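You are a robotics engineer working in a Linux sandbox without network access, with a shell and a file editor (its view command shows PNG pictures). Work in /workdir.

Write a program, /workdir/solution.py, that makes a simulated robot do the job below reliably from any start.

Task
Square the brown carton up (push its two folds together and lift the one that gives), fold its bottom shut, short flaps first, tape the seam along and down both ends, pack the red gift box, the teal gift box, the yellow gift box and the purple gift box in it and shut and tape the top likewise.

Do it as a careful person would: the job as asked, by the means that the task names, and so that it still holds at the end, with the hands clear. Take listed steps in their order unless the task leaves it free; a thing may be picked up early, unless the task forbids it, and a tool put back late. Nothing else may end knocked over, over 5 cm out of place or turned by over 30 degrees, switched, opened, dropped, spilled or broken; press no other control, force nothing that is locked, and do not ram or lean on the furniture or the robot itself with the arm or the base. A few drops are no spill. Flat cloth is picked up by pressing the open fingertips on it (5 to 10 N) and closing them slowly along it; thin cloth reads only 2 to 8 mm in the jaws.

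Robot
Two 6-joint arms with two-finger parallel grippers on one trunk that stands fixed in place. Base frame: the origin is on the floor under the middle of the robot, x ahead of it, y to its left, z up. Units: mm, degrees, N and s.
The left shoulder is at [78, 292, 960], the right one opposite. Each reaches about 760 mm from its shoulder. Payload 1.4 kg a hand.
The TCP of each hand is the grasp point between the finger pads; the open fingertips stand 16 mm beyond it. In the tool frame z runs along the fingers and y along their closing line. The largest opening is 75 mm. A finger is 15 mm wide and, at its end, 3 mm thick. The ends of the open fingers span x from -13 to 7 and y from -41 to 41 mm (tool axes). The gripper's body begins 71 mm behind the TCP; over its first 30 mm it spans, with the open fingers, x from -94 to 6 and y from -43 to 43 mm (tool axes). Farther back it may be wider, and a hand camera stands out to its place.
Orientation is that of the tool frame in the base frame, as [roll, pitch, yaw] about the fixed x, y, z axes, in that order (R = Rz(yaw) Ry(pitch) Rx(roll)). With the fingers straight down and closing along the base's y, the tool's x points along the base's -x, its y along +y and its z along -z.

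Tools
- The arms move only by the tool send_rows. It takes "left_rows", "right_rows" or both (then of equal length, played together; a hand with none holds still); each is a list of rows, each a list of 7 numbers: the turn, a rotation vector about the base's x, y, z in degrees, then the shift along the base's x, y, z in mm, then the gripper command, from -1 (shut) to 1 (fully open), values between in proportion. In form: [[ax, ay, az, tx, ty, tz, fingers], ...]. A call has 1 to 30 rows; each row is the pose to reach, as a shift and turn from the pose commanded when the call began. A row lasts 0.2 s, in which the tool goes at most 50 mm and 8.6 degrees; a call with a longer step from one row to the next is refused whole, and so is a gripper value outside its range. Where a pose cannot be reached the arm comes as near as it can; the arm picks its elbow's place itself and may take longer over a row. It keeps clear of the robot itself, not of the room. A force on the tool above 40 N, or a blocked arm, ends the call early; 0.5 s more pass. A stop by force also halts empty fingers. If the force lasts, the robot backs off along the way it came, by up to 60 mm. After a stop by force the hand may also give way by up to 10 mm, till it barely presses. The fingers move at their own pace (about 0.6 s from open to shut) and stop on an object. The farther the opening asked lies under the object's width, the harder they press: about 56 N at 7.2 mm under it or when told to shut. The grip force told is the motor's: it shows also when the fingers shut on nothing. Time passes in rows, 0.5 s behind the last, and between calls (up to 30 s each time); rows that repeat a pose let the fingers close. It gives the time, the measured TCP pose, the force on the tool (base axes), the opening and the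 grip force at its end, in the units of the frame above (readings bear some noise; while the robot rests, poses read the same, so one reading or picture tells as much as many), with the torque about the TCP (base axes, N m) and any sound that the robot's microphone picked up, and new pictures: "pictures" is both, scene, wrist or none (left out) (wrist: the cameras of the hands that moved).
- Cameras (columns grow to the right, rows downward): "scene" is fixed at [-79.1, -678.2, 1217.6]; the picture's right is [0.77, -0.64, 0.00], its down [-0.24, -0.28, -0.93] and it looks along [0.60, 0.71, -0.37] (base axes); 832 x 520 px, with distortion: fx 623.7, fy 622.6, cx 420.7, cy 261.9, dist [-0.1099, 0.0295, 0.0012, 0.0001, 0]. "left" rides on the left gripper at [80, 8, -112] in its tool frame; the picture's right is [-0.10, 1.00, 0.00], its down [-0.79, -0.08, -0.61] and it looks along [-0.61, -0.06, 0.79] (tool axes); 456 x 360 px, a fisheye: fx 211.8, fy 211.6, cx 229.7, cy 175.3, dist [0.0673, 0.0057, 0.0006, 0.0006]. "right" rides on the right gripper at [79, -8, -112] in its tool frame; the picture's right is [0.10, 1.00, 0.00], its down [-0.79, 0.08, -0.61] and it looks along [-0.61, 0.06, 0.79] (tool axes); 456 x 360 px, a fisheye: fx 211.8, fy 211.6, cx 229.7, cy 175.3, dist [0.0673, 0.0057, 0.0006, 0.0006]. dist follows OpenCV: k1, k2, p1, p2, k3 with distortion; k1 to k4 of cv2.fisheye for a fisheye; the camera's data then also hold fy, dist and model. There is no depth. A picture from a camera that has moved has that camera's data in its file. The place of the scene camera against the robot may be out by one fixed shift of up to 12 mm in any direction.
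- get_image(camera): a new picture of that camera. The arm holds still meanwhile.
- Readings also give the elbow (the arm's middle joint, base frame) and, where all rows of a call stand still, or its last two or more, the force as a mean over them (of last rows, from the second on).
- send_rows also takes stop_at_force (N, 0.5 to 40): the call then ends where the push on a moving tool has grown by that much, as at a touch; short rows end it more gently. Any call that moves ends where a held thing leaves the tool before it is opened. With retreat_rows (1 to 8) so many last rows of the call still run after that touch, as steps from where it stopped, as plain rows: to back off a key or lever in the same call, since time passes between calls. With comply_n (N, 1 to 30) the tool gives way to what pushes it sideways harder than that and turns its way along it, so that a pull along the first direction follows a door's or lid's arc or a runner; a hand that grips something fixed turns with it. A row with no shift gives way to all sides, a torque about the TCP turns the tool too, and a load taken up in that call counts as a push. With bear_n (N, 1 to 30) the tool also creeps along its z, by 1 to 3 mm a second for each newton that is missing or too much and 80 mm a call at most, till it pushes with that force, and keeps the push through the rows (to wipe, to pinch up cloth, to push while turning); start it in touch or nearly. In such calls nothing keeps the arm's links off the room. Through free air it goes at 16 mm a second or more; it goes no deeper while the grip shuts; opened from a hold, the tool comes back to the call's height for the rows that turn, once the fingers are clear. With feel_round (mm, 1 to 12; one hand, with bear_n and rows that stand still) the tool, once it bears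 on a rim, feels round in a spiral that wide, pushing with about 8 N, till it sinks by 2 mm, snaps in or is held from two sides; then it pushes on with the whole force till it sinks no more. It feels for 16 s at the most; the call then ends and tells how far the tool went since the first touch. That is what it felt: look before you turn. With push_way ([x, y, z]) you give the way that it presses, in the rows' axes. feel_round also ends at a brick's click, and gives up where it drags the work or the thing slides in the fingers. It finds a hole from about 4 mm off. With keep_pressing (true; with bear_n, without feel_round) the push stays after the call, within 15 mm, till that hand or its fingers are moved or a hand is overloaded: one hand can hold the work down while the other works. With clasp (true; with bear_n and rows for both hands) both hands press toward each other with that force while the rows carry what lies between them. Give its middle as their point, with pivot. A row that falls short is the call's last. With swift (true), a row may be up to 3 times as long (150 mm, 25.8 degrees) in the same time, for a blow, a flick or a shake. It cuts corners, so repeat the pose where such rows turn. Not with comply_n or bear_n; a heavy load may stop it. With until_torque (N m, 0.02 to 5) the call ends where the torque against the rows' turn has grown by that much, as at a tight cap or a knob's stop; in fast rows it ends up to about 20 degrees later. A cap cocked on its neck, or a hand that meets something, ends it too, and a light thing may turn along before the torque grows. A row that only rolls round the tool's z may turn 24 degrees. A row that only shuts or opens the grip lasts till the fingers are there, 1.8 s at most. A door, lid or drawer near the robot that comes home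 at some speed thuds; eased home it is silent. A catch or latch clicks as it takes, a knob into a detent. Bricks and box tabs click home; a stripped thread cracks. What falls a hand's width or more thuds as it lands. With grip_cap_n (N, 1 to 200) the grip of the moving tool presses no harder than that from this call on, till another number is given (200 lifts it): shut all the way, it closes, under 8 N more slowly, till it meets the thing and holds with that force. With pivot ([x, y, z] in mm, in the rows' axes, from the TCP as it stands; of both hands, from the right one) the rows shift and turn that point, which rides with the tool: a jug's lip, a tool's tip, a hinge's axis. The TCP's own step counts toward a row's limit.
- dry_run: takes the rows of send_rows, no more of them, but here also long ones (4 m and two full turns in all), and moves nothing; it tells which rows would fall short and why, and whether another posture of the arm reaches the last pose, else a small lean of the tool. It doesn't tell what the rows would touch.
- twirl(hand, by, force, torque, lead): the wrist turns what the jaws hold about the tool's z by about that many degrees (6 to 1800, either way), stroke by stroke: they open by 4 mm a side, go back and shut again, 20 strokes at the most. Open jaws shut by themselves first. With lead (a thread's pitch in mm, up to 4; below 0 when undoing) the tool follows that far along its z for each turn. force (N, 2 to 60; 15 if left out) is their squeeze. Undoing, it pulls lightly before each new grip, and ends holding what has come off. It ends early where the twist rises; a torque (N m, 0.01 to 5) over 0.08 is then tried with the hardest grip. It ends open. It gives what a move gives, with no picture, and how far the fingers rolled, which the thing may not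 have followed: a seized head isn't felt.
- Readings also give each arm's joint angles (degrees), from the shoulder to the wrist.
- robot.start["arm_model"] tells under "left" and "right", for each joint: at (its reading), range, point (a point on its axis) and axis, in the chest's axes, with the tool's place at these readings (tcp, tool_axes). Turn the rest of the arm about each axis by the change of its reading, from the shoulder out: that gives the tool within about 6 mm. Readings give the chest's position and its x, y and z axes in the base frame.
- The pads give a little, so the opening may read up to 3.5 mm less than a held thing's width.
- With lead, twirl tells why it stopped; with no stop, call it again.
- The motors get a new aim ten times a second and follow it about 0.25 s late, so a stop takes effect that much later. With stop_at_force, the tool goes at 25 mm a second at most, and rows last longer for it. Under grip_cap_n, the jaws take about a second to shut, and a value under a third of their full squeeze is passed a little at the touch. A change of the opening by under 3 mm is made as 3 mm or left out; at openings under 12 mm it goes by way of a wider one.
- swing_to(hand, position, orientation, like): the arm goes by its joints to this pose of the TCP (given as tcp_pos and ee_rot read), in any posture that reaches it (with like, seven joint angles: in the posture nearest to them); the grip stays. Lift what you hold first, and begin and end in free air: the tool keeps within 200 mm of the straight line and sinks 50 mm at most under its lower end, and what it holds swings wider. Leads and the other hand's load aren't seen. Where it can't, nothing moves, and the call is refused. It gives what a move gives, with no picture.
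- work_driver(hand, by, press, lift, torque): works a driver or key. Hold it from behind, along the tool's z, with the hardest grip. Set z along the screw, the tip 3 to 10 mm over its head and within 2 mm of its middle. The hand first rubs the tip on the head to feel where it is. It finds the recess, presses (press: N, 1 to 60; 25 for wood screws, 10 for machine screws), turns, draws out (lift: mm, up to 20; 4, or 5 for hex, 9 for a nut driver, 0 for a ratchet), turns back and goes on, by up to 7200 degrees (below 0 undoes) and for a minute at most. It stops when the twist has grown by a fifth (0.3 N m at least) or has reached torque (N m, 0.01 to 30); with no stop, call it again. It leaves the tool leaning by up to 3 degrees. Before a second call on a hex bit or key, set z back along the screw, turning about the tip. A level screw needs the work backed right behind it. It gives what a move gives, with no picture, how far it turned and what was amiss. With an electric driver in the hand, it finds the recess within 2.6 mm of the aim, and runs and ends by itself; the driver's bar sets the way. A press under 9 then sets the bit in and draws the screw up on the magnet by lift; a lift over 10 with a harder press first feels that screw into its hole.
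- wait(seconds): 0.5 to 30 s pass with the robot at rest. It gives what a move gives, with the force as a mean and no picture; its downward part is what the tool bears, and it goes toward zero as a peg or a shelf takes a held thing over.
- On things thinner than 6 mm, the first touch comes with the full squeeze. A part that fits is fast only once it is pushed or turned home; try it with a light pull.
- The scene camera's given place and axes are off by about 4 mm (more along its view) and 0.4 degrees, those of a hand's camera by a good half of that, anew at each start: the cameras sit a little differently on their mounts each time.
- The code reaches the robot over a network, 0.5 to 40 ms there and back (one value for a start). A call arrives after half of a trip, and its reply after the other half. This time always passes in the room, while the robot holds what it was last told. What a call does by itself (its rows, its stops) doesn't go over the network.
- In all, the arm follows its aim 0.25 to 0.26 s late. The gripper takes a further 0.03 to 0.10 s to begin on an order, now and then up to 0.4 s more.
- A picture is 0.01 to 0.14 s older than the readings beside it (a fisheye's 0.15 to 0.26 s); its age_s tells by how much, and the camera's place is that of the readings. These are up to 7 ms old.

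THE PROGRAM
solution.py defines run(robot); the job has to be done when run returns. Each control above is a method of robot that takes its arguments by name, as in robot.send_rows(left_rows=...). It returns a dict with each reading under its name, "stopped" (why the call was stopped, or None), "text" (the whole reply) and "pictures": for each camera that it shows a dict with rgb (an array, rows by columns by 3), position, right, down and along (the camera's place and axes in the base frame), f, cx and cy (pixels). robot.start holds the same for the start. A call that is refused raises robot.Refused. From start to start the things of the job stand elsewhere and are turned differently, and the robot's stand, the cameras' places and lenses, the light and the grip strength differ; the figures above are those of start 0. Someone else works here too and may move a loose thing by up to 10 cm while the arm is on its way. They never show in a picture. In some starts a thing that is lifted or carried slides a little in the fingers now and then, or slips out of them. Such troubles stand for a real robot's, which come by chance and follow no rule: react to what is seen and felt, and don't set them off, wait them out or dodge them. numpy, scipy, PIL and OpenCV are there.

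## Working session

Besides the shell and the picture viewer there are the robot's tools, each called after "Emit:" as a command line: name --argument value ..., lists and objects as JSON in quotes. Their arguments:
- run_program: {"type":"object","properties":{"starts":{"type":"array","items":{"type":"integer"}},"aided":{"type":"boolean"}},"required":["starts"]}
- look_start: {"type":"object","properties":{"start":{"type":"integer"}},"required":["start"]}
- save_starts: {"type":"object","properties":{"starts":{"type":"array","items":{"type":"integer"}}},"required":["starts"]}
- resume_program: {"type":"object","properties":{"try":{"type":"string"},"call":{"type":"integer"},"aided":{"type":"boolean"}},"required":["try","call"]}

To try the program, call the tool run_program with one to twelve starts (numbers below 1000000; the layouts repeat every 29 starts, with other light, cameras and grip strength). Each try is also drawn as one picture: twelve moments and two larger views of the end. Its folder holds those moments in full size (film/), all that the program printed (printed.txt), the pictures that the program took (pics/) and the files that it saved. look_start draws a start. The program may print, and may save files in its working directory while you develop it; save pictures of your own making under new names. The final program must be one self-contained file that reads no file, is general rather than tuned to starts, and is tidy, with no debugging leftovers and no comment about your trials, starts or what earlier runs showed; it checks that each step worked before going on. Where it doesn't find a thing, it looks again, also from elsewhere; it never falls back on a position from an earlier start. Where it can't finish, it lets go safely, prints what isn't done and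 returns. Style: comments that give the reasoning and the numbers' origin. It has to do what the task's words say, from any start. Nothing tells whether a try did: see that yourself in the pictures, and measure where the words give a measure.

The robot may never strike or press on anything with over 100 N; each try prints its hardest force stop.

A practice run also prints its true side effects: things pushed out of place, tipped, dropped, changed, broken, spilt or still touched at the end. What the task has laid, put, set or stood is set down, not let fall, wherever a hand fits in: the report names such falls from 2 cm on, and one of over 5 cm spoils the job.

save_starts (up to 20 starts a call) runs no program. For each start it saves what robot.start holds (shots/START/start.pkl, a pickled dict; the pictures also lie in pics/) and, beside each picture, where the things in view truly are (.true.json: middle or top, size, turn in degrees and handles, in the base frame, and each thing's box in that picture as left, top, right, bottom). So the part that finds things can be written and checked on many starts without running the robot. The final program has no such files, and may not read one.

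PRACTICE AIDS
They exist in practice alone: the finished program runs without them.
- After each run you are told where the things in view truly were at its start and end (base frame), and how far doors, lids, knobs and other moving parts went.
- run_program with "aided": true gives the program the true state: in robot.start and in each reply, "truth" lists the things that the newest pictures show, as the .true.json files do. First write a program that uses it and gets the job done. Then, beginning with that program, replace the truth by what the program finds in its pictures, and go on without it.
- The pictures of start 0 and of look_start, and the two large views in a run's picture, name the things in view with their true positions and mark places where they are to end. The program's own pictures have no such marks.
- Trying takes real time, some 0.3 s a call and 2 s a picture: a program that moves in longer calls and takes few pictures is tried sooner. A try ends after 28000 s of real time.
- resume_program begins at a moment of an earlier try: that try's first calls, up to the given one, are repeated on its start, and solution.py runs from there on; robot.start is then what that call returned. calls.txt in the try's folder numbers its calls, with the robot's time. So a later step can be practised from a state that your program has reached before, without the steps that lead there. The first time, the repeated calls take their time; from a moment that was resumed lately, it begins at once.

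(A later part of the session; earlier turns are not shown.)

```bash
cd /workdir && cat src/a_geometry.py src/b_motion.py
```

```text
from collections import namedtuple
from functools import lru_cache

import cv2
import numpy as np
from scipy.ndimage import map_coordinates
from scipy.optimize import least_squares
from scipy.spatial.transform import Rotation

# ---------------------------------------------------------------- geometry (mm, degrees, N)

X, Y, Z = np.eye(3)
ZERO = np.zeros(3)
TABLE = 740.0


class Trouble(Exception):
    """A step did not go as planned."""


def sind(a):
    return np.sin(np.radians(a))


def cosd(a):
    return np.cos(np.radians(a))


def norm(v):
    return np.linalg.norm(v, axis=-1)


def unit(v):
    v = np.asarray(v, float)
    return v / norm(v)[..., None]


def wrap(a, period=360):
    return (a + period / 2) % period - period / 2


def angle(a, b):
    return np.degrees(np.arccos(np.clip((unit(a) * unit(b)).sum(-1), -1, 1)))


def heading(v):
    return np.degrees(np.arctan2(v[1], v[0]))


def turn(rotvec):
    return Rotation.from_rotvec(rotvec, degrees=True).as_matrix()


def rotvec(R):
    return Rotation.from_matrix(R).as_rotvec(degrees=True)


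def about(axis, a):
    """Turn about the base's axis number 0, 1 or 2; a may be an array."""
    i, j = (axis + 1) % 3, (axis + 2) % 3
    R = np.zeros(np.shape(a) + (3, 3))
    R[..., axis, axis] = 1
    R[..., i, i] = R[..., j, j] = cosd(a)
    R[..., j, i], R[..., i, j] = sind(a), -sind(a)
    return R


def yawed(a):
    return about(2, a)


def frame(z, x):
    """The orientation with this z axis whose x axis comes nearest to x."""
    z = unit(z)
    x = unit(x - z * np.dot(x, z))
    return np.array([x, np.cross(z, x), z]).T


class Block:
    """A cuboid, for keeping clear of things."""

    def __init__(self, centre, axes, size):
        self.centre, self.axes, self.half = np.array(centre, float), axes, np.array(size) / 2
        self.top = self.centre[2] + np.abs(axes[2]) @ self.half

    def distance(self, columns):
        centre, axes, half = (v.astype(columns.dtype) for v in (self.centre, self.axes, self.half))
        d = np.abs(axes.T @ (columns - centre[:, None])) - half[:, None]
        return np.sqrt((np.maximum(d, 0) ** 2).sum(0)) + np.minimum(d.max(0), 0)


# ---------------------------------------------------------------- the arms' model

# Links and ranges as robot.start["arm_model"] gives them; its third joint is a dummy.
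SIDE = {"left": -1, "right": 1}
OTHER = {"left": "right", "right": "left"}
LOW = np.array([-148, -88, 20, -88, 2, -118.0])  # the elbow is straight at 14
HIGH = np.array([173, 118, 175, 88, 178, 118.0])
UPPER_ARM, FOREARM, WRIST = np.array([0, 0, 264.0]), np.array([-60, 0, 245.0]), np.array([0.25, 0, 74.26])
HAND = np.array([44, 0, 166.0])  # from the last joint to the TCP
STIFFNESS = np.array([80, 80, 80, 10, 10, 10.0])  # N m per radian: motor torque over the joint's lag
TIP = np.array([0, 0, 16.0])
DOWN = np.diag([-1.0, 1, -1])


def shoulder(h):
    return np.array([60, -300.0 * SIDE[h], 960])


def chain(h, q):
    """For joint angles (..., 6): points on the joints, their axes, the TCP and its orientation."""
    s = SIDE[h]
    base = yawed(s * q[..., 0])
    upper, fore, wrist = (base @ about(1, q[..., 1:k].sum(-1)) for k in (2, 3, 4))
    R = wrist @ about(0, s * (q[..., 4] - 90)) @ yawed(s * q[..., 5])
    links = [0 * base[..., 0], 20.26 * base[..., 0], upper @ UPPER_ARM, fore @ FOREARM, wrist @ WRIST, 0 * base[..., 0]]
    points = shoulder(h) + np.cumsum(np.stack(links, -2), -2)
    axes = np.stack([s * base[..., 2]] + [base[..., 1]] * 3 + [s * wrist[..., 0], s * R[..., 2]], -2)
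    return points, axes, points[..., 5, :] + R @ HAND, R


def forward(h, q):
    return chain(h, q)[2:]


def inverse(h, p, R):
    """Joint angles for TCP poses, and how far they stay from the limits (below 0: out of reach)."""
    s = SIDE[h]
    c = p - R @ HAND - shoulder(h)
    swing = np.degrees(np.arctan2(c[..., 1], c[..., 0]))
    M = yawed(-swing) @ R
    pitch = wrap(np.degrees(np.arctan2(M[..., 0, 2], M[..., 2, 2])) - 110) + 110
    w = about(1, pitch) @ WRIST
    out, up = np.hypot(c[..., 0], c[..., 1]) - 20.26 - w[..., 0], c[..., 2] - w[..., 2]
    a, b, d = norm(UPPER_ARM), norm(FOREARM), np.hypot(out, up)
    bend = np.arccos(np.clip((d * d - a * a - b * b) / (2 * a * b), -1, 1))
    lift = np.degrees(np.arctan2(out, up) - np.arctan2(b * np.sin(bend), a + b * np.cos(bend)))
    elbow = np.degrees(bend + np.arctan2(-FOREARM[0], FOREARM[2]))
    lean = -np.degrees(np.arcsin(np.clip(M[..., 1, 2], -1, 1)))
    roll = np.degrees(np.arctan2(M[..., 1, 0], M[..., 1, 1]))
    q = np.stack([s * swing, lift, elbow, pitch - lift - elbow, 90 + s * lean, s * roll], -1)
    return q, np.minimum(np.minimum(q - LOW, HIGH - q).min(-1), (a + b - d) / 2)


def jacobian(h, q, point):
    """Motion of a tool point (m) and turn of the tool per radian of each joint, one joint a row."""
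    points, axes, p, R = chain(h, q)
    return np.hstack([np.cross(axes, p + R @ point - points) / 1000, axes])


@lru_cache
def hand_balls(h, opening):
    """The hand as balls (x, y, z, radius) in the tool frame, fingertips first.

    The fingers are wedges with a hollow -x side that thicken from 3 to 25 mm; then come the
    gripper's plate, its motor, and the camera on its bracket."""
    balls = []
    for z, back, thick in ((13, -6, 3), (4, -12, 4), (-6, -19, 7), (-16, -27, 10), (-29, -37, 16), (-42, -50, 22), (-57, -78, 25)):
        r = max(thick / 2, 3)
        across = np.linspace(back, 6 - r, int((6 - r - back) / max(1.3 * r, 7)) + 1 + (z < 10))
        balls += [(x, s * (opening + thick) / 2, z, r) for x in across for s in (-1, 1)]
    balls += [(x, y, -78, 11) for x in (-84, -64, -44, -24, -4) for y in (-34, 0, 34)] + [(-82, 0, -96, 14)]
    balls += [(-44, 0, z, 31) for z in (-108, -137, -166)]
    balls += [(5, 0, -130, 12), (30, 0, -135, 12), (55, 0, -135, 12), (86, -8 * SIDE[h], -120, 20)]
    return np.array(balls, float)


TIPS, FINGERS = 12, len(hand_balls("left", 0)) - 23  # balls of the last 25 mm, and of the whole fingers


def body(h, q, opening=0, held=()):
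    """Hand, held thing and arm as balls (..., n, 4) in the base frame."""
    points, axes, p, R = chain(h, q)
    hand = np.vstack([hand_balls(h, opening), *held])
    _, root, elbow, wrist, last, _ = np.moveaxis(points, -2, 0)
    motor = SIDE[h] * axes[..., 4, :]
    arm = [last - 72 * motor, last - 40 * motor, (last + wrist) / 2]
    arm += [wrist + f * (elbow - wrist) for f in np.arange(6) / 5] + [elbow + f * (root - elbow) for f in (0.25, 0.5)]
    centres = np.concatenate([p[..., None, :] + hand[:, :3] @ np.swapaxes(R, -1, -2), np.stack(arm, -2)], -2)
    radii = np.r_[hand[:, 3], 35, 33, 33, 36, 34, 34, 34, 34, 42, 38, 38]
    return np.concatenate([centres, np.broadcast_to(radii[:, None], centres.shape[:-1] + (1,))], -1)


def clearance(balls, blocks, enough=60.0):
    """Least distance of each set of balls from the blocks, up to `enough`."""
    flat = balls.reshape(-1, 4).T.astype(np.float32)
    least = np.full(flat.shape[1], enough, np.float32)
    for block in blocks:
        close = np.flatnonzero(flat[2] - flat[3] < block.top + enough)
        least[close] = np.minimum(least[close], block.distance(flat[:3, close]) - flat[3, close])
    return least.reshape(balls.shape[:-1]).min(-1).astype(float)


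def gap(a, b):
    """Least distance between two bodies; the thin fingertips are left out."""
    a, b = (v[..., v.reshape(-1, *v.shape[-2:])[0, :, 3] >= 5, :] for v in (a, b))
    a, b = ((v - [400, 0, 950, 0]).astype(np.float32) for v in (a, b))
    square = a[..., :3] @ np.swapaxes(-2 * b[..., :3], -1, -2)
    square += (a[..., :, None, :3] ** 2).sum(-1) + 1
    square += (b[..., None, :, :3] ** 2).sum(-1)
    return ((np.sqrt(square) - a[..., :, None, 3]).min(-2) - b[..., 3]).min(-1).astype(float)


def shortfall(value, want):
    return np.maximum(0, want - value) ** 2


def spread_orientations():
    """Tool orientations 5 degrees apart in direction (down to slightly up) and 12 in roll."""
    k = np.arange(900) + 0.5
    z, a = k / 720 - 1, k * 137.508
    directions = np.c_[np.sqrt(1 - z * z) * cosd(a), np.sqrt(1 - z * z) * sind(a), z]
    return np.concatenate([frame(d, np.array([-1, 0, -1.01])) @ yawed(np.arange(0, 360, 12)) for d in directions])


ORIENTATIONS = spread_orientations()
JITTER = turn(np.random.default_rng(0).normal(0, 3.5, (200, 3)) * (np.arange(200) > 0)[:, None])

# A place on a planned path: where the tool point is, how the hand has turned since the path's
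# start, and the blocks to keep clear of there: all of the hand, and all but its fingers.
Stop = namedtuple("Stop", "at turn blocks near", defaults=(np.eye(3), (), ()))
Choice = namedtuple("Choice", "R cost room balls variant")


def rank(h, stops, prefer, among=ORIENTATIONS, point=TIP, opening=0, want=12, other=None, keep=800):
    """Orientations for a path, best first: liked by prefer, well in reach and clear of things."""
    cost = prefer(among)
    among, cost = among[cost < cost.min() + 200], cost[cost < cost.min() + 200]
    solved = [inverse(h, s.at - s.turn @ among @ point, s.turn @ among) for s in stops]
    margin = np.min([m for _, m in solved], 0)
    cost = cost + shortfall(margin, 16) / 15 + 5 * shortfall(margin, 7)
    best = np.argsort(cost)[:keep]
    balls = np.stack([body(h, q[best], opening) for q, _ in solved], 1)
    room = np.min([np.minimum(clearance(balls[:, k, TIPS:], s.blocks), clearance(balls[:, k, FINGERS:], s.near))
                   for k, s in enumerate(stops)], 0)
    if other is not None:
        room = np.minimum(room, gap(balls, other).min(1) - 12)
    cost = cost[best] + shortfall(room, want) / 8
    order = np.argsort(cost)
    return Choice(among[best][order], cost[order], np.minimum(room, margin[best] - 4)[order], balls[order], np.zeros(len(order)))


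def merged(rankings):
    """One ranking from {variant of the path: its ranking}."""
    fields = [np.concatenate(f) for f in zip(*(r._replace(variant=r.variant + v) for v, r in rankings.items()))]
    order = np.argsort(fields[1])
    return Choice(*(f[order] for f in fields))


def choose(h, stops, prefer, **options):
    rough = rank(h, stops, prefer, **options)
    fine = rank(h, stops, prefer, **dict(options, among=JITTER @ rough.R[0]))
    note('choose', h, fine.cost[0], fine.room[0], fine.R[0].T[[0, 2]].round(2).tolist())  # DEV
    if fine.room[0] < -3:
        raise Trouble(f"the {h} hand finds no room to work")
    return fine.R[0]


def choose_both(left, right, want=28):
    """From two rankings over paths played together, the best pair that keeps the arms apart."""
    total = left.cost[:150, None] + right.cost[:150]
    best = (np.inf,)
    for i, j in zip(*np.unravel_index(np.argsort(total, axis=None)[:2500], total.shape)):
        if total[i, j] >= best[0]:
            break
        apart = gap(left.balls[i], right.balls[j]).min()
        best = min(best, (total[i, j] + shortfall(apart, want) / 8, i, j, apart))
    _, i, j, apart = best
    note('both', best, left.room[i], right.room[j], left.variant[i], right.variant[j], left.R[i].T[[0, 2]].round(2).tolist(), right.R[j].T[[0, 2]].round(2).tolist())  # DEV
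    if min(left.room[i], right.room[j], apart - 12) < -3:
        raise Trouble("the two hands find no room to work together")
    return {"left": left.R[i], "right": right.R[j]}, {"left": left.variant[i], "right": right.variant[j]}
# ---------------------------------------------------------------- moving the arms

# Where a hand is to be: its tool point `point` at `at`, turned as R, with the jaws `opening` mm
# apart (None: as they are), pushing with `force`.
Way = namedtuple("Way", "at R opening force point", defaults=(None, ZERO, TIP))
ROOM = [Block((700, 0, TABLE - 100), np.eye(3), (1000, 3000, 200)),
        Block((50, 0, 865), np.eye(3), (250, 870, 90)),  # the plate that carries the arms
        Block((400, 530, 1000), np.eye(3), (2000, 200, 2000))]  # the room's left wall
MAX_LAG = 90  # mm: a hand that trails its aim by over 100 mm counts as blocked


def together(moments):
    """[{hand: way}, ...] -> {hand: [way, ...]}"""
    return {h: [m[h] for m in moments] for h in moments[0]}


class Arms:
    """Moves the hands in true coordinates.

    The joints are springs, so a push is made by aiming each joint beyond its place by torque over
    stiffness. What friction and sag leave over is learnt from the readings as the move goes on."""

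    def __init__(self, robot):
        self.robot, self.reply = robot, robot.start
        self.offset = {h: np.zeros(6) for h in SIDE}  # true joint angle minus reading
        self.shift = {h: ZERO for h in SIDE}  # true place minus the model's
        self.opening = {h: self.reply[h + "_opening"] for h in SIDE}
        self.held = {h: () for h in SIDE}  # balls in the tool frame
        self.load = {h: (ZERO, 0.0) for h in SIDE}  # centre in the tool frame, weight
        self.heard = []
        self.sent, self.way, self.learnt = {}, {}, {}
        for h in SIDE:
            self.take_stock(h)

    def reading(self, h):
        R = Rotation.from_euler("xyz", self.reply[h + "_ee_rot"], degrees=True).as_matrix()
        return np.array(self.reply[h + "_tcp_pos"]), R

    def joints(self, h):
        return inverse(h, *self.reading(h))[0] + self.offset[h]

    def pose(self, h):
        p, R = forward(h, self.joints(h))
        return p + self.shift[h], R

    def at(self, h):
        p, R = self.pose(h)
        return p + R @ self.way[h].point

    def width(self, h):
        return self.reply[h + "_opening"]

    def body(self, h, q=None, opening=None):
        opening = self.width(h) if opening is None else opening
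        return body(h, self.joints(h) if q is None else q, opening, self.held[h]) + [*self.shift[h], 0]

    def solve(self, h, way):
        return inverse(h, way.at - way.R @ way.point - self.shift[h], way.R)

    def take_stock(self, h):
        self.sent[h] = inverse(h, *self.reading(h))[0]
        self.way[h] = Way(*self.pose(h), point=ZERO)
        self.learnt[h] = np.zeros(6)

    def torque(self, h, q, point, force):
        centre, weight = self.load[h]
        return jacobian(h, q, point)[:, :3] @ force + jacobian(h, q, centre)[:, 2] * weight

    def push(self, h):
        """The force with which the tool point presses, from the joints' lag, weighted by their friction."""
        q, point = self.joints(h), self.way[h].point
        torque = np.radians(self.sent[h] + self.offset[h] - q) * STIFFNESS - self.torque(h, q, point, ZERO)
        return np.linalg.lstsq(jacobian(h, q, point)[:, :3] / STIFFNESS[:, None], torque / STIFFNESS, rcond=None)[0]

    def command(self, h, way):
        q, margin = self.solve(h, way)
        if margin < -8:
            raise Trouble(f"a place is out of the {h} hand's reach")
        lag = np.degrees(self.torque(h, q, way.point, way.force) / STIFFNESS)
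        q = q + lag * MAX_LAG / max(MAX_LAG, norm(np.radians(lag) @ jacobian(h, q, ZERO)[:, :3]) * 1000)
        return np.clip(q - self.offset[h] + self.learnt[h], LOW + 1, HIGH - 1)

    def take(self, reply):
        self.reply = reply
        self.heard.append(str(reply.get("heard", "")))
        self.log()  # DEV

    def play(self, tracks, **options):
        """Send {hand: rows of six joint angles and the opening}."""
        for first in range(0, max(map(len, tracks.values())), 30):
            rows = {}
            for h, track in tracks.items():
                part = track[first:first + 30]
                (p0, R0), (p, R) = forward(h, self.sent[h]), forward(h, part[:, :6])
                rows[h + "_rows"] = np.c_[rotvec(R @ R0.T), p - p0, np.clip(part[:, 6] / 37.5 - 1, -1, 1)].tolist()
                self.sent[h], self.opening[h] = part[-1, :6], part[-1, 6]
            self.take(self.robot.send_rows(**rows, pictures="none", **options))
            reason = self.reply["stopped"] or next((key for key in self.reply if "out of reach" in key), None)
            if reason:
                note('CUT', reason, self.reply.get(reason))  # DEV
                self.regain()
                raise Trouble(f"a move was cut short: {reason}")

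    def regain(self):
        """Rows count from the robot's own aim, which a stop changes; swing_to sets it to a known one."""
        for h in SIDE:
            self.take_stock(h)
        for h in SIDE:
            p, R = forward(h, self.sent[h])
            try:
                self.take(self.robot.swing_to(hand=h, position=p.tolist(), like=np.insert(self.sent[h], 2, 0).tolist(),
                                              orientation=Rotation.from_matrix(R).as_euler("xyz", degrees=True).tolist()))
            except self.robot.Refused:
                continue

    def rows_between(self, h, a, b, pace):
        (p0, R0), (p1, R1) = forward(h, a), forward(h, b)
        return int(max(norm(p1 - p0) / pace, norm(rotvec(R1 @ R0.T)) / min(pace / 2, 6.5), np.abs(b - a).max() / 9)) + 1

    def go(self, paths, pace=15, learn=0.0, free=None, dwell=1, **options):
        """Straight moves through {hand: way or list of ways}, `pace` mm a row.

        Afterwards the share `learn` of the miss is added to later aims, except along free[hand],
        the direction in which the thing touched sets the place."""
        paths = {h: [w] if isinstance(w, Way) else w for h, w in paths.items()}
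        tracks = {h: [] for h in paths}
        last = {h: self.sent[h] for h in paths}
        for goals in zip(*paths.values()):
            goals = dict(zip(paths, goals))
            count = max(self.rows_between(h, last[h], self.command(h, w), pace) for h, w in goals.items())
            for h, b in goals.items():
                a = self.way[h]
                a = a._replace(at=a.at + a.R @ (b.point - a.point), point=b.point)
                jump, spin = last[h] - self.command(h, a), rotvec(b.R @ a.R.T)
                if b.opening is not None:
                    self.opening[h] = b.opening
                for f in np.arange(1, count + 1) / count:
                    way = b._replace(at=a.at + f * (b.at - a.at), R=turn(f * spin) @ a.R, force=a.force + f * (b.force - a.force))
                    last[h] = self.command(h, way) + (1 - f) * jump
                    tracks[h].append([*last[h], self.opening[h]])
                self.way[h] = b
        self.play({h: np.array(t + t[-1:] * dwell) for h, t in tracks.items()}, **options)
        for h in paths if learn else ():
            way, normal = self.way[h], (free or {}).get(h, ZERO)
            miss = way.at - self.at(h)
            miss = np.r_[(miss - normal * (miss @ normal)) / 1000, np.radians(rotvec(way.R @ self.pose(h)[1].T))]
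            step = np.linalg.solve(jacobian(h, self.joints(h), way.point).T, miss)
            self.learnt[h] = np.clip(self.learnt[h] + learn * np.degrees(step), -9, 9)

    def settle(self, paths, within=2.0, **options):
        """Go, and correct until the hands are where they should be."""
        for _ in range(3):
            self.go(paths, learn=0.85, **options)
            paths = {h: self.way[h] for h in paths}
            if max(norm(w.at - self.at(h)) for h, w in paths.items()) < within:
                break

    def relax(self, *hands):
        for h in hands or SIDE:
            self.learnt[h] = np.zeros(6)

    def wait(self, seconds):
        self.take(self.robot.wait(seconds=seconds))

    def route(self, h, a, b, opening, blocks, other):
        """A path in joint space by two random via points: (cost, least room, its joints)."""
        rng, f = np.random.default_rng(0), np.linspace(0, 1, 9)[1:, None]

        def judge(vias):
            knots = np.concatenate([np.broadcast_to(a, vias[:, :1].shape), vias, np.broadcast_to(b, vias[:, :1].shape)], 1)
            q = (knots[:, :-1, None] + f * np.diff(knots, axis=1)[:, :, None]).reshape(len(vias), -1, 6)
            balls = self.body(h, q, opening)
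            room = np.minimum(clearance(balls, blocks), gap(balls, other) - 10)
            stride = np.abs(np.diff(knots, axis=1) * [1, 1, 1, 0.6, 0.6, 0.5]).max(-1)
            cost = ((shortfall(room, 30) / 60 + shortfall(room, 8) + 1) * np.repeat(stride + 3, 8, 1)).sum(1)
            k = cost.argmin()
            return cost[k], room[k].min(), vias[k], knots[k], room[k]

        straight = a + np.outer([1 / 3, 2 / 3], b - a)
        raised = [np.array([a, b]) + [0, -lift, 0, 0, 0, 0] for lift in (6, 12, 20, 30)]
        best = judge(straight[None])
        if best[1] < 25:
            best = judge(np.clip([straight, *raised], LOW + 4, HIGH - 4))
            for spread in (16, 12, 8, 6, 4, 25, 12, 6):
                if spread == 25 and best[1] > 8:
                    break
                noise = rng.normal(0, spread, (40, 2, 6)) * (np.arange(40) > 0)[:, None, None]
                best = judge(np.clip(best[2] + noise, LOW + 4, HIGH - 4))
        return best[0], best[1] - min(max(best[4][-1], 0), self.room(h, a, opening, blocks, other), 6), best[3]

    def room(self, h, q, opening, blocks, other):
        balls = self.body(h, q, opening)
        return min(clearance(balls, blocks), gap(balls, other) - 10)

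    def travel(self, goals, blocks, pace=42):
        """Free moves to {hand: way} that keep clear of the blocks and of the other arm."""
        self.relax(*goals)
        start = {h: self.joints(h) for h in SIDE}
        end = {h: np.clip(self.solve(h, w)[0], LOW + 2, HIGH - 2) for h, w in goals.items()}
        wide = {h: max(self.width(h), w.opening or 0) for h, w in goals.items()}
        plans = []
        for order in {tuple(goals), tuple(goals)[::-1]} if len(goals) > 1 else [tuple(goals)]:
            now, plan = dict(start), {}
            for h in order:
                plan[h] = self.route(h, start[h], end[h], wide[h], blocks, self.body(OTHER[h], now[OTHER[h]]))
                now[h] = end[h]
            plans.append(plan)
        plan = min(plans, key=lambda p: (sum(r[0] for r in p.values()), tuple(p)))
        note('travel', {h: (round(r[0]), round(r[1])) for h, r in plan.items()})  # DEV
        if min(r[1] for r in plan.values()) < -4:
            raise Trouble("no free way for the hands")
        tracks = {}
        for h, (_, _, knots) in plan.items():
            self.way[h] = goals[h]
            knots = [self.sent[h]] + [self.command(h, Way(*self.true_pose(h, q), point=ZERO)) for q in (*knots[1:3], end[h])]
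            legs = [np.linspace(a, b, self.rows_along(h, a, b, pace) + 1)[1:] for a, b in zip(knots, knots[1:])]
            opening = self.opening[h] if goals[h].opening is None else goals[h].opening
            tracks[h] = np.vstack(legs + [knots[-1]])
            tracks[h] = np.c_[tracks[h], np.full(len(tracks[h]), opening)]
        if len(tracks) == 2:  # both at once where that keeps them apart too
            count = max(map(len, tracks.values()))
            both = {h: t[np.minimum(np.arange(count), len(t) - 1)] for h, t in tracks.items()}
            apart = gap(*(self.body(h, t[:, :6] + self.offset[h], wide[h]) for h, t in both.items()))
            if apart.min() > min(40, apart[0] - 1, apart[-1] - 1):
                return self.play(both)
        for h, track in tracks.items():
            self.play({h: track})

    def true_pose(self, h, q):
        p, R = forward(h, q)
        return p + self.shift[h], R

    def rows_along(self, h, a, b, pace):
        p, R = forward(h, np.linspace(a, b, 9))
        spin = norm(rotvec(R[1:] @ np.swapaxes(R[:-1], 1, 2))).max()
        return int(8 * max(norm(np.diff(p, axis=0)).max() / pace, spin / min(pace / 4, 8))) + 1
```

```bash
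cd /workdir && cat src/c_things.py src/d_vision.py
```

```text
# ---------------------------------------------------------------- the things of the job

SHORT, LONG = 0, 1
BOARD = 3.5  # thickness of the carton's card
FLAP = 76.4  # from hinge to edge
INSIDE = (150, 220)  # length of the short and the long walls
HALF_HEIGHT = (46.7, 50.7)  # the long walls are taller, so that their flaps lie on the short ones
FLAT = 2.1  # corner angle of the flat carton: the card's thickness keeps it from 0
SIDES = [(SHORT, -1), (SHORT, 1), (LONG, -1), (LONG, 1)]


class Carton:
    """The carton as a hinged model.

    U runs along the seam, to the right; A points to the end that is worked on; N = A x U points
    away from the robot when it stands, and up when it lies. `corner` is 90 when it is square.
    `flaps` and `under` are the fold angles, in the order of SIDES, at that end and the other."""

    def __init__(self, centre, U, A=Z, corner=90.0, flaps=(0,) * 4, under=(0,) * 4):
        self.centre, self.U, self.A, self.N = np.array(centre, float), U, A, np.cross(A, U)
        self.corner, self.flaps, self.under = corner, flaps, under
        self.axes = np.array([U, self.N, A]).T
        self.yaw = heading(U)

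    @classmethod
    def standing(cls, x, y, yaw, corner=90.0, sealed=False, flaps=(0,) * 4):
        """On its upright flaps, or on its sealed bottom."""
        height = HALF_HEIGHT[LONG] + (BOARD / 2 if sealed else FLAP)
        return cls((x, y, TABLE + height), yawed(yaw)[:, 0], Z, corner, flaps, (90 * sealed,) * 4)

    @classmethod
    def lying(cls, x, y, yaw, corner=90.0, sealed=False):
        """On a long wall, whose middle is at x, y, with the end to work on toward the robot."""
        U, ahead, _ = yawed(yaw).T
        centre = np.array([x, y, TABLE + BOARD]) + INSIDE[SHORT] / 2 * (U * cosd(corner) + Z * sind(corner))
        return cls(centre, U, -ahead, corner, under=(90 * sealed,) * 4)

    def but(self, **changes):
        return Carton(**{key: changes.get(key, getattr(self, key)) for key in ("centre", "U", "A", "corner", "flaps", "under")})

    def point(self, u, n, a):
        """a counts from the short flaps' hinges."""
        return self.centre + self.axes @ [u, n, a + HALF_HEIGHT[SHORT]]

    def local(self, p):
        return (p - self.point(0, 0, 0)) @ self.axes

    def wall(self, kind, sign):
        """Its middle, its direction and its outward normal."""
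        slant = self.U * cosd(self.corner) + self.N * sind(self.corner)
        along, across = (slant, self.U * INSIDE[LONG]) if kind == SHORT else (self.U, slant * INSIDE[SHORT])
        out = sign * unit(across - along * (across @ along))
        return self.centre + sign * across / 2 + out * BOARD / 2, along, out

    def flap(self, kind, sign, fold, end=1):
        """The middle of its hinge, its direction from there, and the normal of its outer face."""
        middle, _, out = self.wall(kind, sign)
        A = end * self.A
        return middle + A * HALF_HEIGHT[kind], A * cosd(fold) - out * sind(fold), out * cosd(fold) + A * sind(fold)

    def panels(self):
        """{(end, kind, sign): Block}; end 0 is the wall."""
        panels = {}
        for k, (kind, sign) in enumerate(SIDES):
            middle, along, out = self.wall(kind, sign)
            panels[0, kind, sign] = Block(middle, np.array([along, self.A, out]).T, (INSIDE[kind], 2 * HALF_HEIGHT[kind], BOARD))
            for end, folds in ((1, self.flaps), (-1, self.under)):
                hinge, outward, normal = self.flap(kind, sign, folds[k], end)
                panels[end, kind, sign] = Block(hinge + outward * FLAP / 2, np.array([along, outward, normal]).T, (INSIDE[kind] - 6, FLAP, BOARD))
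        return panels

    def blocks(self, *but_for):
        return [block for key, block in self.panels().items() if key not in but_for]

    def hull(self):
        """One block round the walls and what is below them."""
        top = self.point(0, 0, 6)
        size = (227 + 150 * abs(cosd(self.corner)), 150 * sind(self.corner) + 7, top[2] - TABLE)
        return Block((*top[:2], (top[2] + TABLE) / 2), self.axes, size)


GIFTS = ("red", "teal", "yellow", "purple")
GIFT = np.array([54, 54, 76.0])
ON_BOARD = TABLE + 8

# A thing that stands level: the middle of its foot, and its yaw.
Place = namedtuple("Place", "foot yaw")


def gift_block(gift):
    return Block(gift.foot + Z * GIFT[2] / 2, yawed(gift.yaw), GIFT)


# The tape gun in its own frame: the origin is the roller's middle, x runs from the handle to the
# nose, y from the roller's side to the roll's. It lies with z up.
ROLL = np.array([-104.5, 57.5, 0])  # middle of the roll of tape, whose radius is 55
ROLLER = 12.5  # radius
GUN_CENTRE, GUN_WEIGHT = np.array([-121, 50, 0.0]), 4.4
GUN_BALLS = np.array([(x, 33, 0, 20) for x in (-281, -251, -221, -191)] + [(-6, 8, z, 20) for z in (-15, 15)]
                     + [(*(ROLL + 28 * yawed(a)[:, 0]), 36) for a in range(0, 360, 60)], float)


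def gun_frame(gun):
    """Origin and axes of a lying gun, whose Place is that of its roll."""
    axes = yawed(gun.yaw)
    return gun.foot + Z * 29 - axes @ ROLL, axes


def gun_blocks(gun):
    origin, axes = gun_frame(gun)
    return ([Block(origin + axes @ [-232, 33, 0], axes, (126, 22, 36)), Block(origin + axes @ [-16, 10, 0], axes, (60, 50, 58))]
            + [Block(origin + axes @ ROLL, axes @ yawed(a), (102, 43, 58)) for a in (0, 45, 90, 135)])
# ---------------------------------------------------------------- pictures

# Colours, with the grey table as white: ranges of the hue (degrees in the plane of log R/G and
# log B/G), of the distance from grey in that plane, and of the brightness over the table's.
COLOURS = {"brown": ((-72, -42), (0.26, 1.5), (0.1, 3)), "flat": ((-62, -46), (0.3, 0.8), (0.4, 1.08)),
           "wood": ((-80, -58), (0.2, 0.7), (0.6, 3)), "tape": ((-70, -52), (0.85, 2), (0.2, 3)),
           "red": ((-30, 6), (0.7, 9), (0.1, 3)), "teal": ((155, 205), (0.5, 9), (0.1, 3)),
           "yellow": ((-92, -72), (0.95, 9), (0.2, 3)), "purple": ((32, 80), (0.5, 9), (0.1, 3)),
           "white": ((-200, 300), (-1, 0.14), (1.13, 3)), "grey": ((-200, 300), (-1, 0.11), (0.55, 1.2))}


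def within(value, low, high, soft):
    return np.clip(np.minimum(value - low, high - value) / soft + 0.5, 0, 1)


def sample(image, uv):
    """The image at pixel places (..., 2); 0 outside it."""
    values = cv2.remap(image, uv.reshape(len(uv), -1, 2).astype(np.float32), None, cv2.INTER_LINEAR)
    return values.reshape(uv.shape[:-1] + image.shape[2:])


def to_pixels(lens, P):
    """Pixel places of points in the camera's frame."""
    k, r = lens["dist"], np.hypot(P[..., 0], P[..., 1]) + 1e-9
    if lens["model"] == "fisheye":
        t = np.minimum(np.arctan2(r, P[..., 2]), 1.7)
        t2 = t * t
        xy = P[..., :2] * (t * (1 + t2 * (k[0] + t2 * (k[1] + t2 * (k[2] + t2 * k[3])))) / r)[..., None]
    else:
        depth = np.maximum(P[..., 2], r / 1.5)  # the polynomial holds only inside the picture
        x, y, r2 = P[..., 0] / depth, P[..., 1] / depth, (r / depth) ** 2
        grow = 1 + r2 * (k[0] + r2 * (k[1] + r2 * k[4])) + 2 * (k[2] * y + k[3] * x)
        xy = np.stack([x * grow + k[3] * r2, y * grow + k[2] * r2], -1)
    return xy * [lens["f"], lens["fy"]] + [lens["cx"], lens["cy"]]


def coarse_rays(lens):
    """The ray of every fourth pixel."""
    rows, columns = lens["rgb"].shape[:2]
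    uv = np.stack(np.meshgrid(np.arange(1.5, columns, 4), np.arange(1.5, rows, 4)), -1)
    w = np.zeros_like(uv)
    for _ in range(12):  # w: the ray's direction round the axis, times its angle from it
        t = norm(w)[..., None]
        rays = np.concatenate([w * np.sinc(t / np.pi), np.cos(t)], -1)
        w += 0.7 * (uv - to_pixels(lens, rays)) / lens["f"]
    return rays


def told_pose(picture):
    axes = np.array([picture["right"], picture["down"], picture["along"]]).T
    return np.array(picture["position"], float), Rotation.from_matrix(axes).as_matrix()


class View:
    """A picture. `joints` are the readings of both arms; Eyes.aim sets the camera's true pose."""

    def __init__(self, name, picture, joints):
        self.name, self.lens, self.joints = name, picture, joints
        self.position, self.axes = told_pose(picture)
        self.colours = {}

    def project(self, P):
        return to_pixels(self.lens, (P - self.position) @ self.axes)

    def mask(self, rays, balls):
        """Marks as usable what the robot's balls don't hide."""
        offsets = (balls[:, :3] - self.position) @ self.axes
        apart = norm(offsets) > balls[:, 3] + 12  # all but the camera's own
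        offsets, radii = offsets[apart], balls[apart, 3]
        hidden = (rays @ unit(offsets).T > np.sqrt(1 - (radii / norm(offsets)) ** 2)).any(-1) | (rays[..., 2] < cosd(60))
        free = cv2.erode((~hidden).astype(np.float32), np.ones((3, 3)))
        self.usable = cv2.resize(free, self.lens["rgb"].shape[1::-1])

    def balance(self, table):
        """Takes out the colour cast; `table` is the table's colour for this camera."""
        self.image = cv2.GaussianBlur(self.lens["rgb"].astype(np.float32), (0, 0), 0.7) / np.float32(table)
        red, green, blue = np.log(np.moveaxis(self.image, -1, 0) + 0.05)
        self.hue = wrap(np.degrees(np.arctan2(blue - green, red - green)) - 60) + 60
        self.chroma, self.brightness = np.hypot(red - green, blue - green), self.image.mean(-1)

    def colour(self, name):
        """How well each pixel has this colour, from 0 to 1."""
        if name not in self.colours:
            hue, chroma, brightness = COLOURS[name]
            self.colours[name] = within(self.hue, *hue, 6) * within(self.chroma, *chroma, 0.08) * within(self.brightness, *brightness, 0.08)
        return self.colours[name]


def hits(origin, rays, blocks):
    """How far each ray goes until it meets one of the blocks."""
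    nearest = np.full(len(rays), np.inf)
    for block in blocks:
        start, step = (origin - block.centre) @ block.axes, 1 / (rays @ block.axes + 1e-12)
        middle, half = -start * step, block.half * np.abs(step)
        enter, leave = (middle - half).max(1), (middle + half).min(1)
        nearest = np.minimum(nearest, np.where((enter < leave) & (leave > 0), enter, np.inf))
    return nearest


def outline(view, blocks, others):
    """Points on the blocks' silhouette that the others leave in view: their block, place in it, and outward normal."""
    index, local, direction = [], [], []
    for k, block in enumerate(blocks):
        eye = (view.position - block.centre) @ block.axes
        for i, j, m in ((0, 1, 2), (1, 2, 0), (2, 0, 1)):
            count = int(min(block.half[i] / 4, 12 + block.half[i] / 20))
            for a, b in ((1, 1), (1, -1), (-1, 1), (-1, -1)):
                if count and (a * eye[j] > block.half[j]) != (b * eye[m] > block.half[m]):  # one face shows, the other doesn't
                    points = np.empty((count, 3))
                    points[:, i], points[:, j], points[:, m] = (2 * np.arange(count) + 1) / count - 1, a, b
                    index += [k] * count
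                    local.append(points * block.half)
                    direction += [block.axes[:, i]] * count
    index, local = np.array(index), np.vstack(local)
    centres, axes = np.array([b.centre for b in blocks]), np.array([b.axes for b in blocks])
    rays = centres[index] + np.einsum("nij,nj->ni", axes[index], local) - view.position
    normals = unit(np.cross(rays, direction))
    normals *= np.sign((normals * (rays + view.position - centres[index])).sum(1))[:, None]
    pixel = normals / view.lens["f"]
    keep = np.ones(len(index), bool)
    for out in (0.3, 3):
        keep &= np.isinf(hits(view.position, unit(rays) + out * pixel, blocks))
    keep &= np.isfinite(hits(view.position, unit(rays) - 3 * pixel, blocks))
    for out in (-3, 3):
        keep &= hits(view.position, unit(rays) + out * pixel, others) > norm(rays) - 12
    return index[keep], local[keep], np.array(direction)[keep], normals[keep]


def placed(blocks, index, local):
    centres, axes = np.array([b.centre for b in blocks]), np.array([b.axes for b in blocks])
    return centres[index] + np.einsum("nij,nj->ni", axes[index], local)


Edges = namedtuple("Edges", "view thing index local found normal sought")


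def find_edges(view, thing, others, reach):
    """Seeks the thing's outline within `reach` pixels of where its model puts it."""
    blocks = thing.blocks()
    index, local, direction, outward = outline(view, blocks, others)
    if not len(index):
        return None
    points = placed(blocks, index, local)
    uv = view.project(points)
    normal = unit(view.project(points + direction) - uv)[:, ::-1] * [1, -1]
    normal *= np.sign((normal * (view.project(points + outward) - uv)).sum(1))[:, None]
    steps = np.arange(-reach - 3, reach + 3.1, 0.5)
    line = uv[:, None] + normal[:, None] * steps[:, None]
    rgb, colour, usable = (sample(image, line) for image in (view.image, view.colour(thing.colour), view.usable))
    contrast = norm(rgb[:, 8:-4] - rgb[:, 4:-8]) / (0.4 + rgb[:, 6:-6].mean(-1))
    strength = contrast * np.maximum(colour[:, :-12], colour[:, 2:-10]) * (1 - 0.6 * colour[:, 12:]) * usable[:, :-12] * usable[:, 12:]
    rows, k = np.arange(len(uv)), (strength * np.exp(-0.5 * (steps[6:-6] / reach) ** 2))[:, 1:-1].argmax(1) + 1
    for _ in range(2):  # up to the contrast's own peak
        k = np.clip(k + np.argmax([contrast[rows, k + d] for d in (-1, 0, 1)], 0) - 1, 1, contrast.shape[1] - 2)
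    before, peak, after = (contrast[rows, k + d] for d in (-1, 0, 1))
    offset = steps[k + 6] + 0.25 * (after - before) / np.maximum(2 * peak - before - after, 1e-6)
    sought = usable[:, len(steps) // 2 - 5:len(steps) // 2 + 6].min(1) > 0.5
    good = sought & (strength[rows, k] > 0.04) & (peak >= np.maximum(before, after))
    return Edges(view, thing, index[good], local[good], (uv + normal * offset[:, None])[good], normal[good], sought.sum())


class Thing:
    """Something to be fitted to pictures: shape(*pose) gives its blocks, and the pose, which starts
    with x, y and yaw, is believed to be right within `spread`."""

    def __init__(self, shape, colour, pose, spread=(30, 30, 20)):
        self.shape, self.colour, self.spread = shape, colour, spread
        self.pose = np.array(pose, float)
        self.fit = self.seen = 0  # the share of the outline that was found, and its number of points

    def blocks(self):
        return self.shape(*self.pose)


def refine(views, things, others=(), reaches=(10, 6, 3, 3), also=(), aim=None):
    """Fits the things' outlines to the pictures, by robust Gauss-Newton steps.

    `also` lists more (vector, spread) pairs to fit; aim(views) then moves the cameras by them."""
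    unknown = [(t.pose, t.spread) for t in things] + list(also)
    slots = [(k, i) for k, (vector, spread) in enumerate(unknown) for i in range(len(vector)) if spread[i]]
    spread = np.array([unknown[k][1][i] for k, i in slots])
    prior = np.array([unknown[k][0][i] * (k < len(things)) for k, i in slots])

    def misses(blocks, edges):
        return [((e.view.project(placed(blocks[e.thing], e.index, e.local)) - e.found) * e.normal).sum(1) for e in edges]

    for reach in reaches:
        blocks = {t: t.blocks() for t in things}
        edges = [find_edges(v, t, [*others, *(b for u in things if u is not t for b in blocks[u])], reach) for v in views for t in things]
        edges = [e for e in edges if e]
        miss = np.concatenate([[], *misses(blocks, edges)])
        slopes = np.zeros((len(miss), len(slots)))
        for column, (k, i) in enumerate(slots):
            unknown[k][0][i] += 0.1
            if k >= len(things):
                aim(views)
            moved = {things[k]: things[k].blocks()} if k < len(things) else {}
            slopes[:, column] = (np.concatenate([[], *misses({**blocks, **moved}, edges)]) - miss) / 0.1
            unknown[k][0][i] -= 0.1
        drift = np.array([unknown[k][0][i] for k, i in slots]) - prior
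        step = np.zeros(len(slots))
        for scale in np.geomspace(reach / 2, max(reach / 8, 0.6), 8):
            # Neighbouring points err together, so each counts as if it were a pixel and a half off.
            weighted = slopes.T / (1 + ((miss + slopes @ step) / scale) ** 2) / 1.5 ** 2
            step = -np.linalg.solve(weighted @ slopes + np.diag(spread ** -2.0), weighted @ miss + drift / spread ** 2)
        for (k, i), change in zip(slots, step):
            unknown[k][0][i] += change
        if also:
            aim(views)
    close = [(np.abs(m) < 1.5).sum() for m in misses({t: t.blocks() for t in things}, edges)]
    for t in things:
        t.seen = sum(n for n, e in zip(close, edges) if e.thing is t)
        t.fit = t.seen / max(sum(e.sought for e in edges if e.thing is t), 1)
    return edges, misses({t: t.blocks() for t in things}, edges)  # DEV
```

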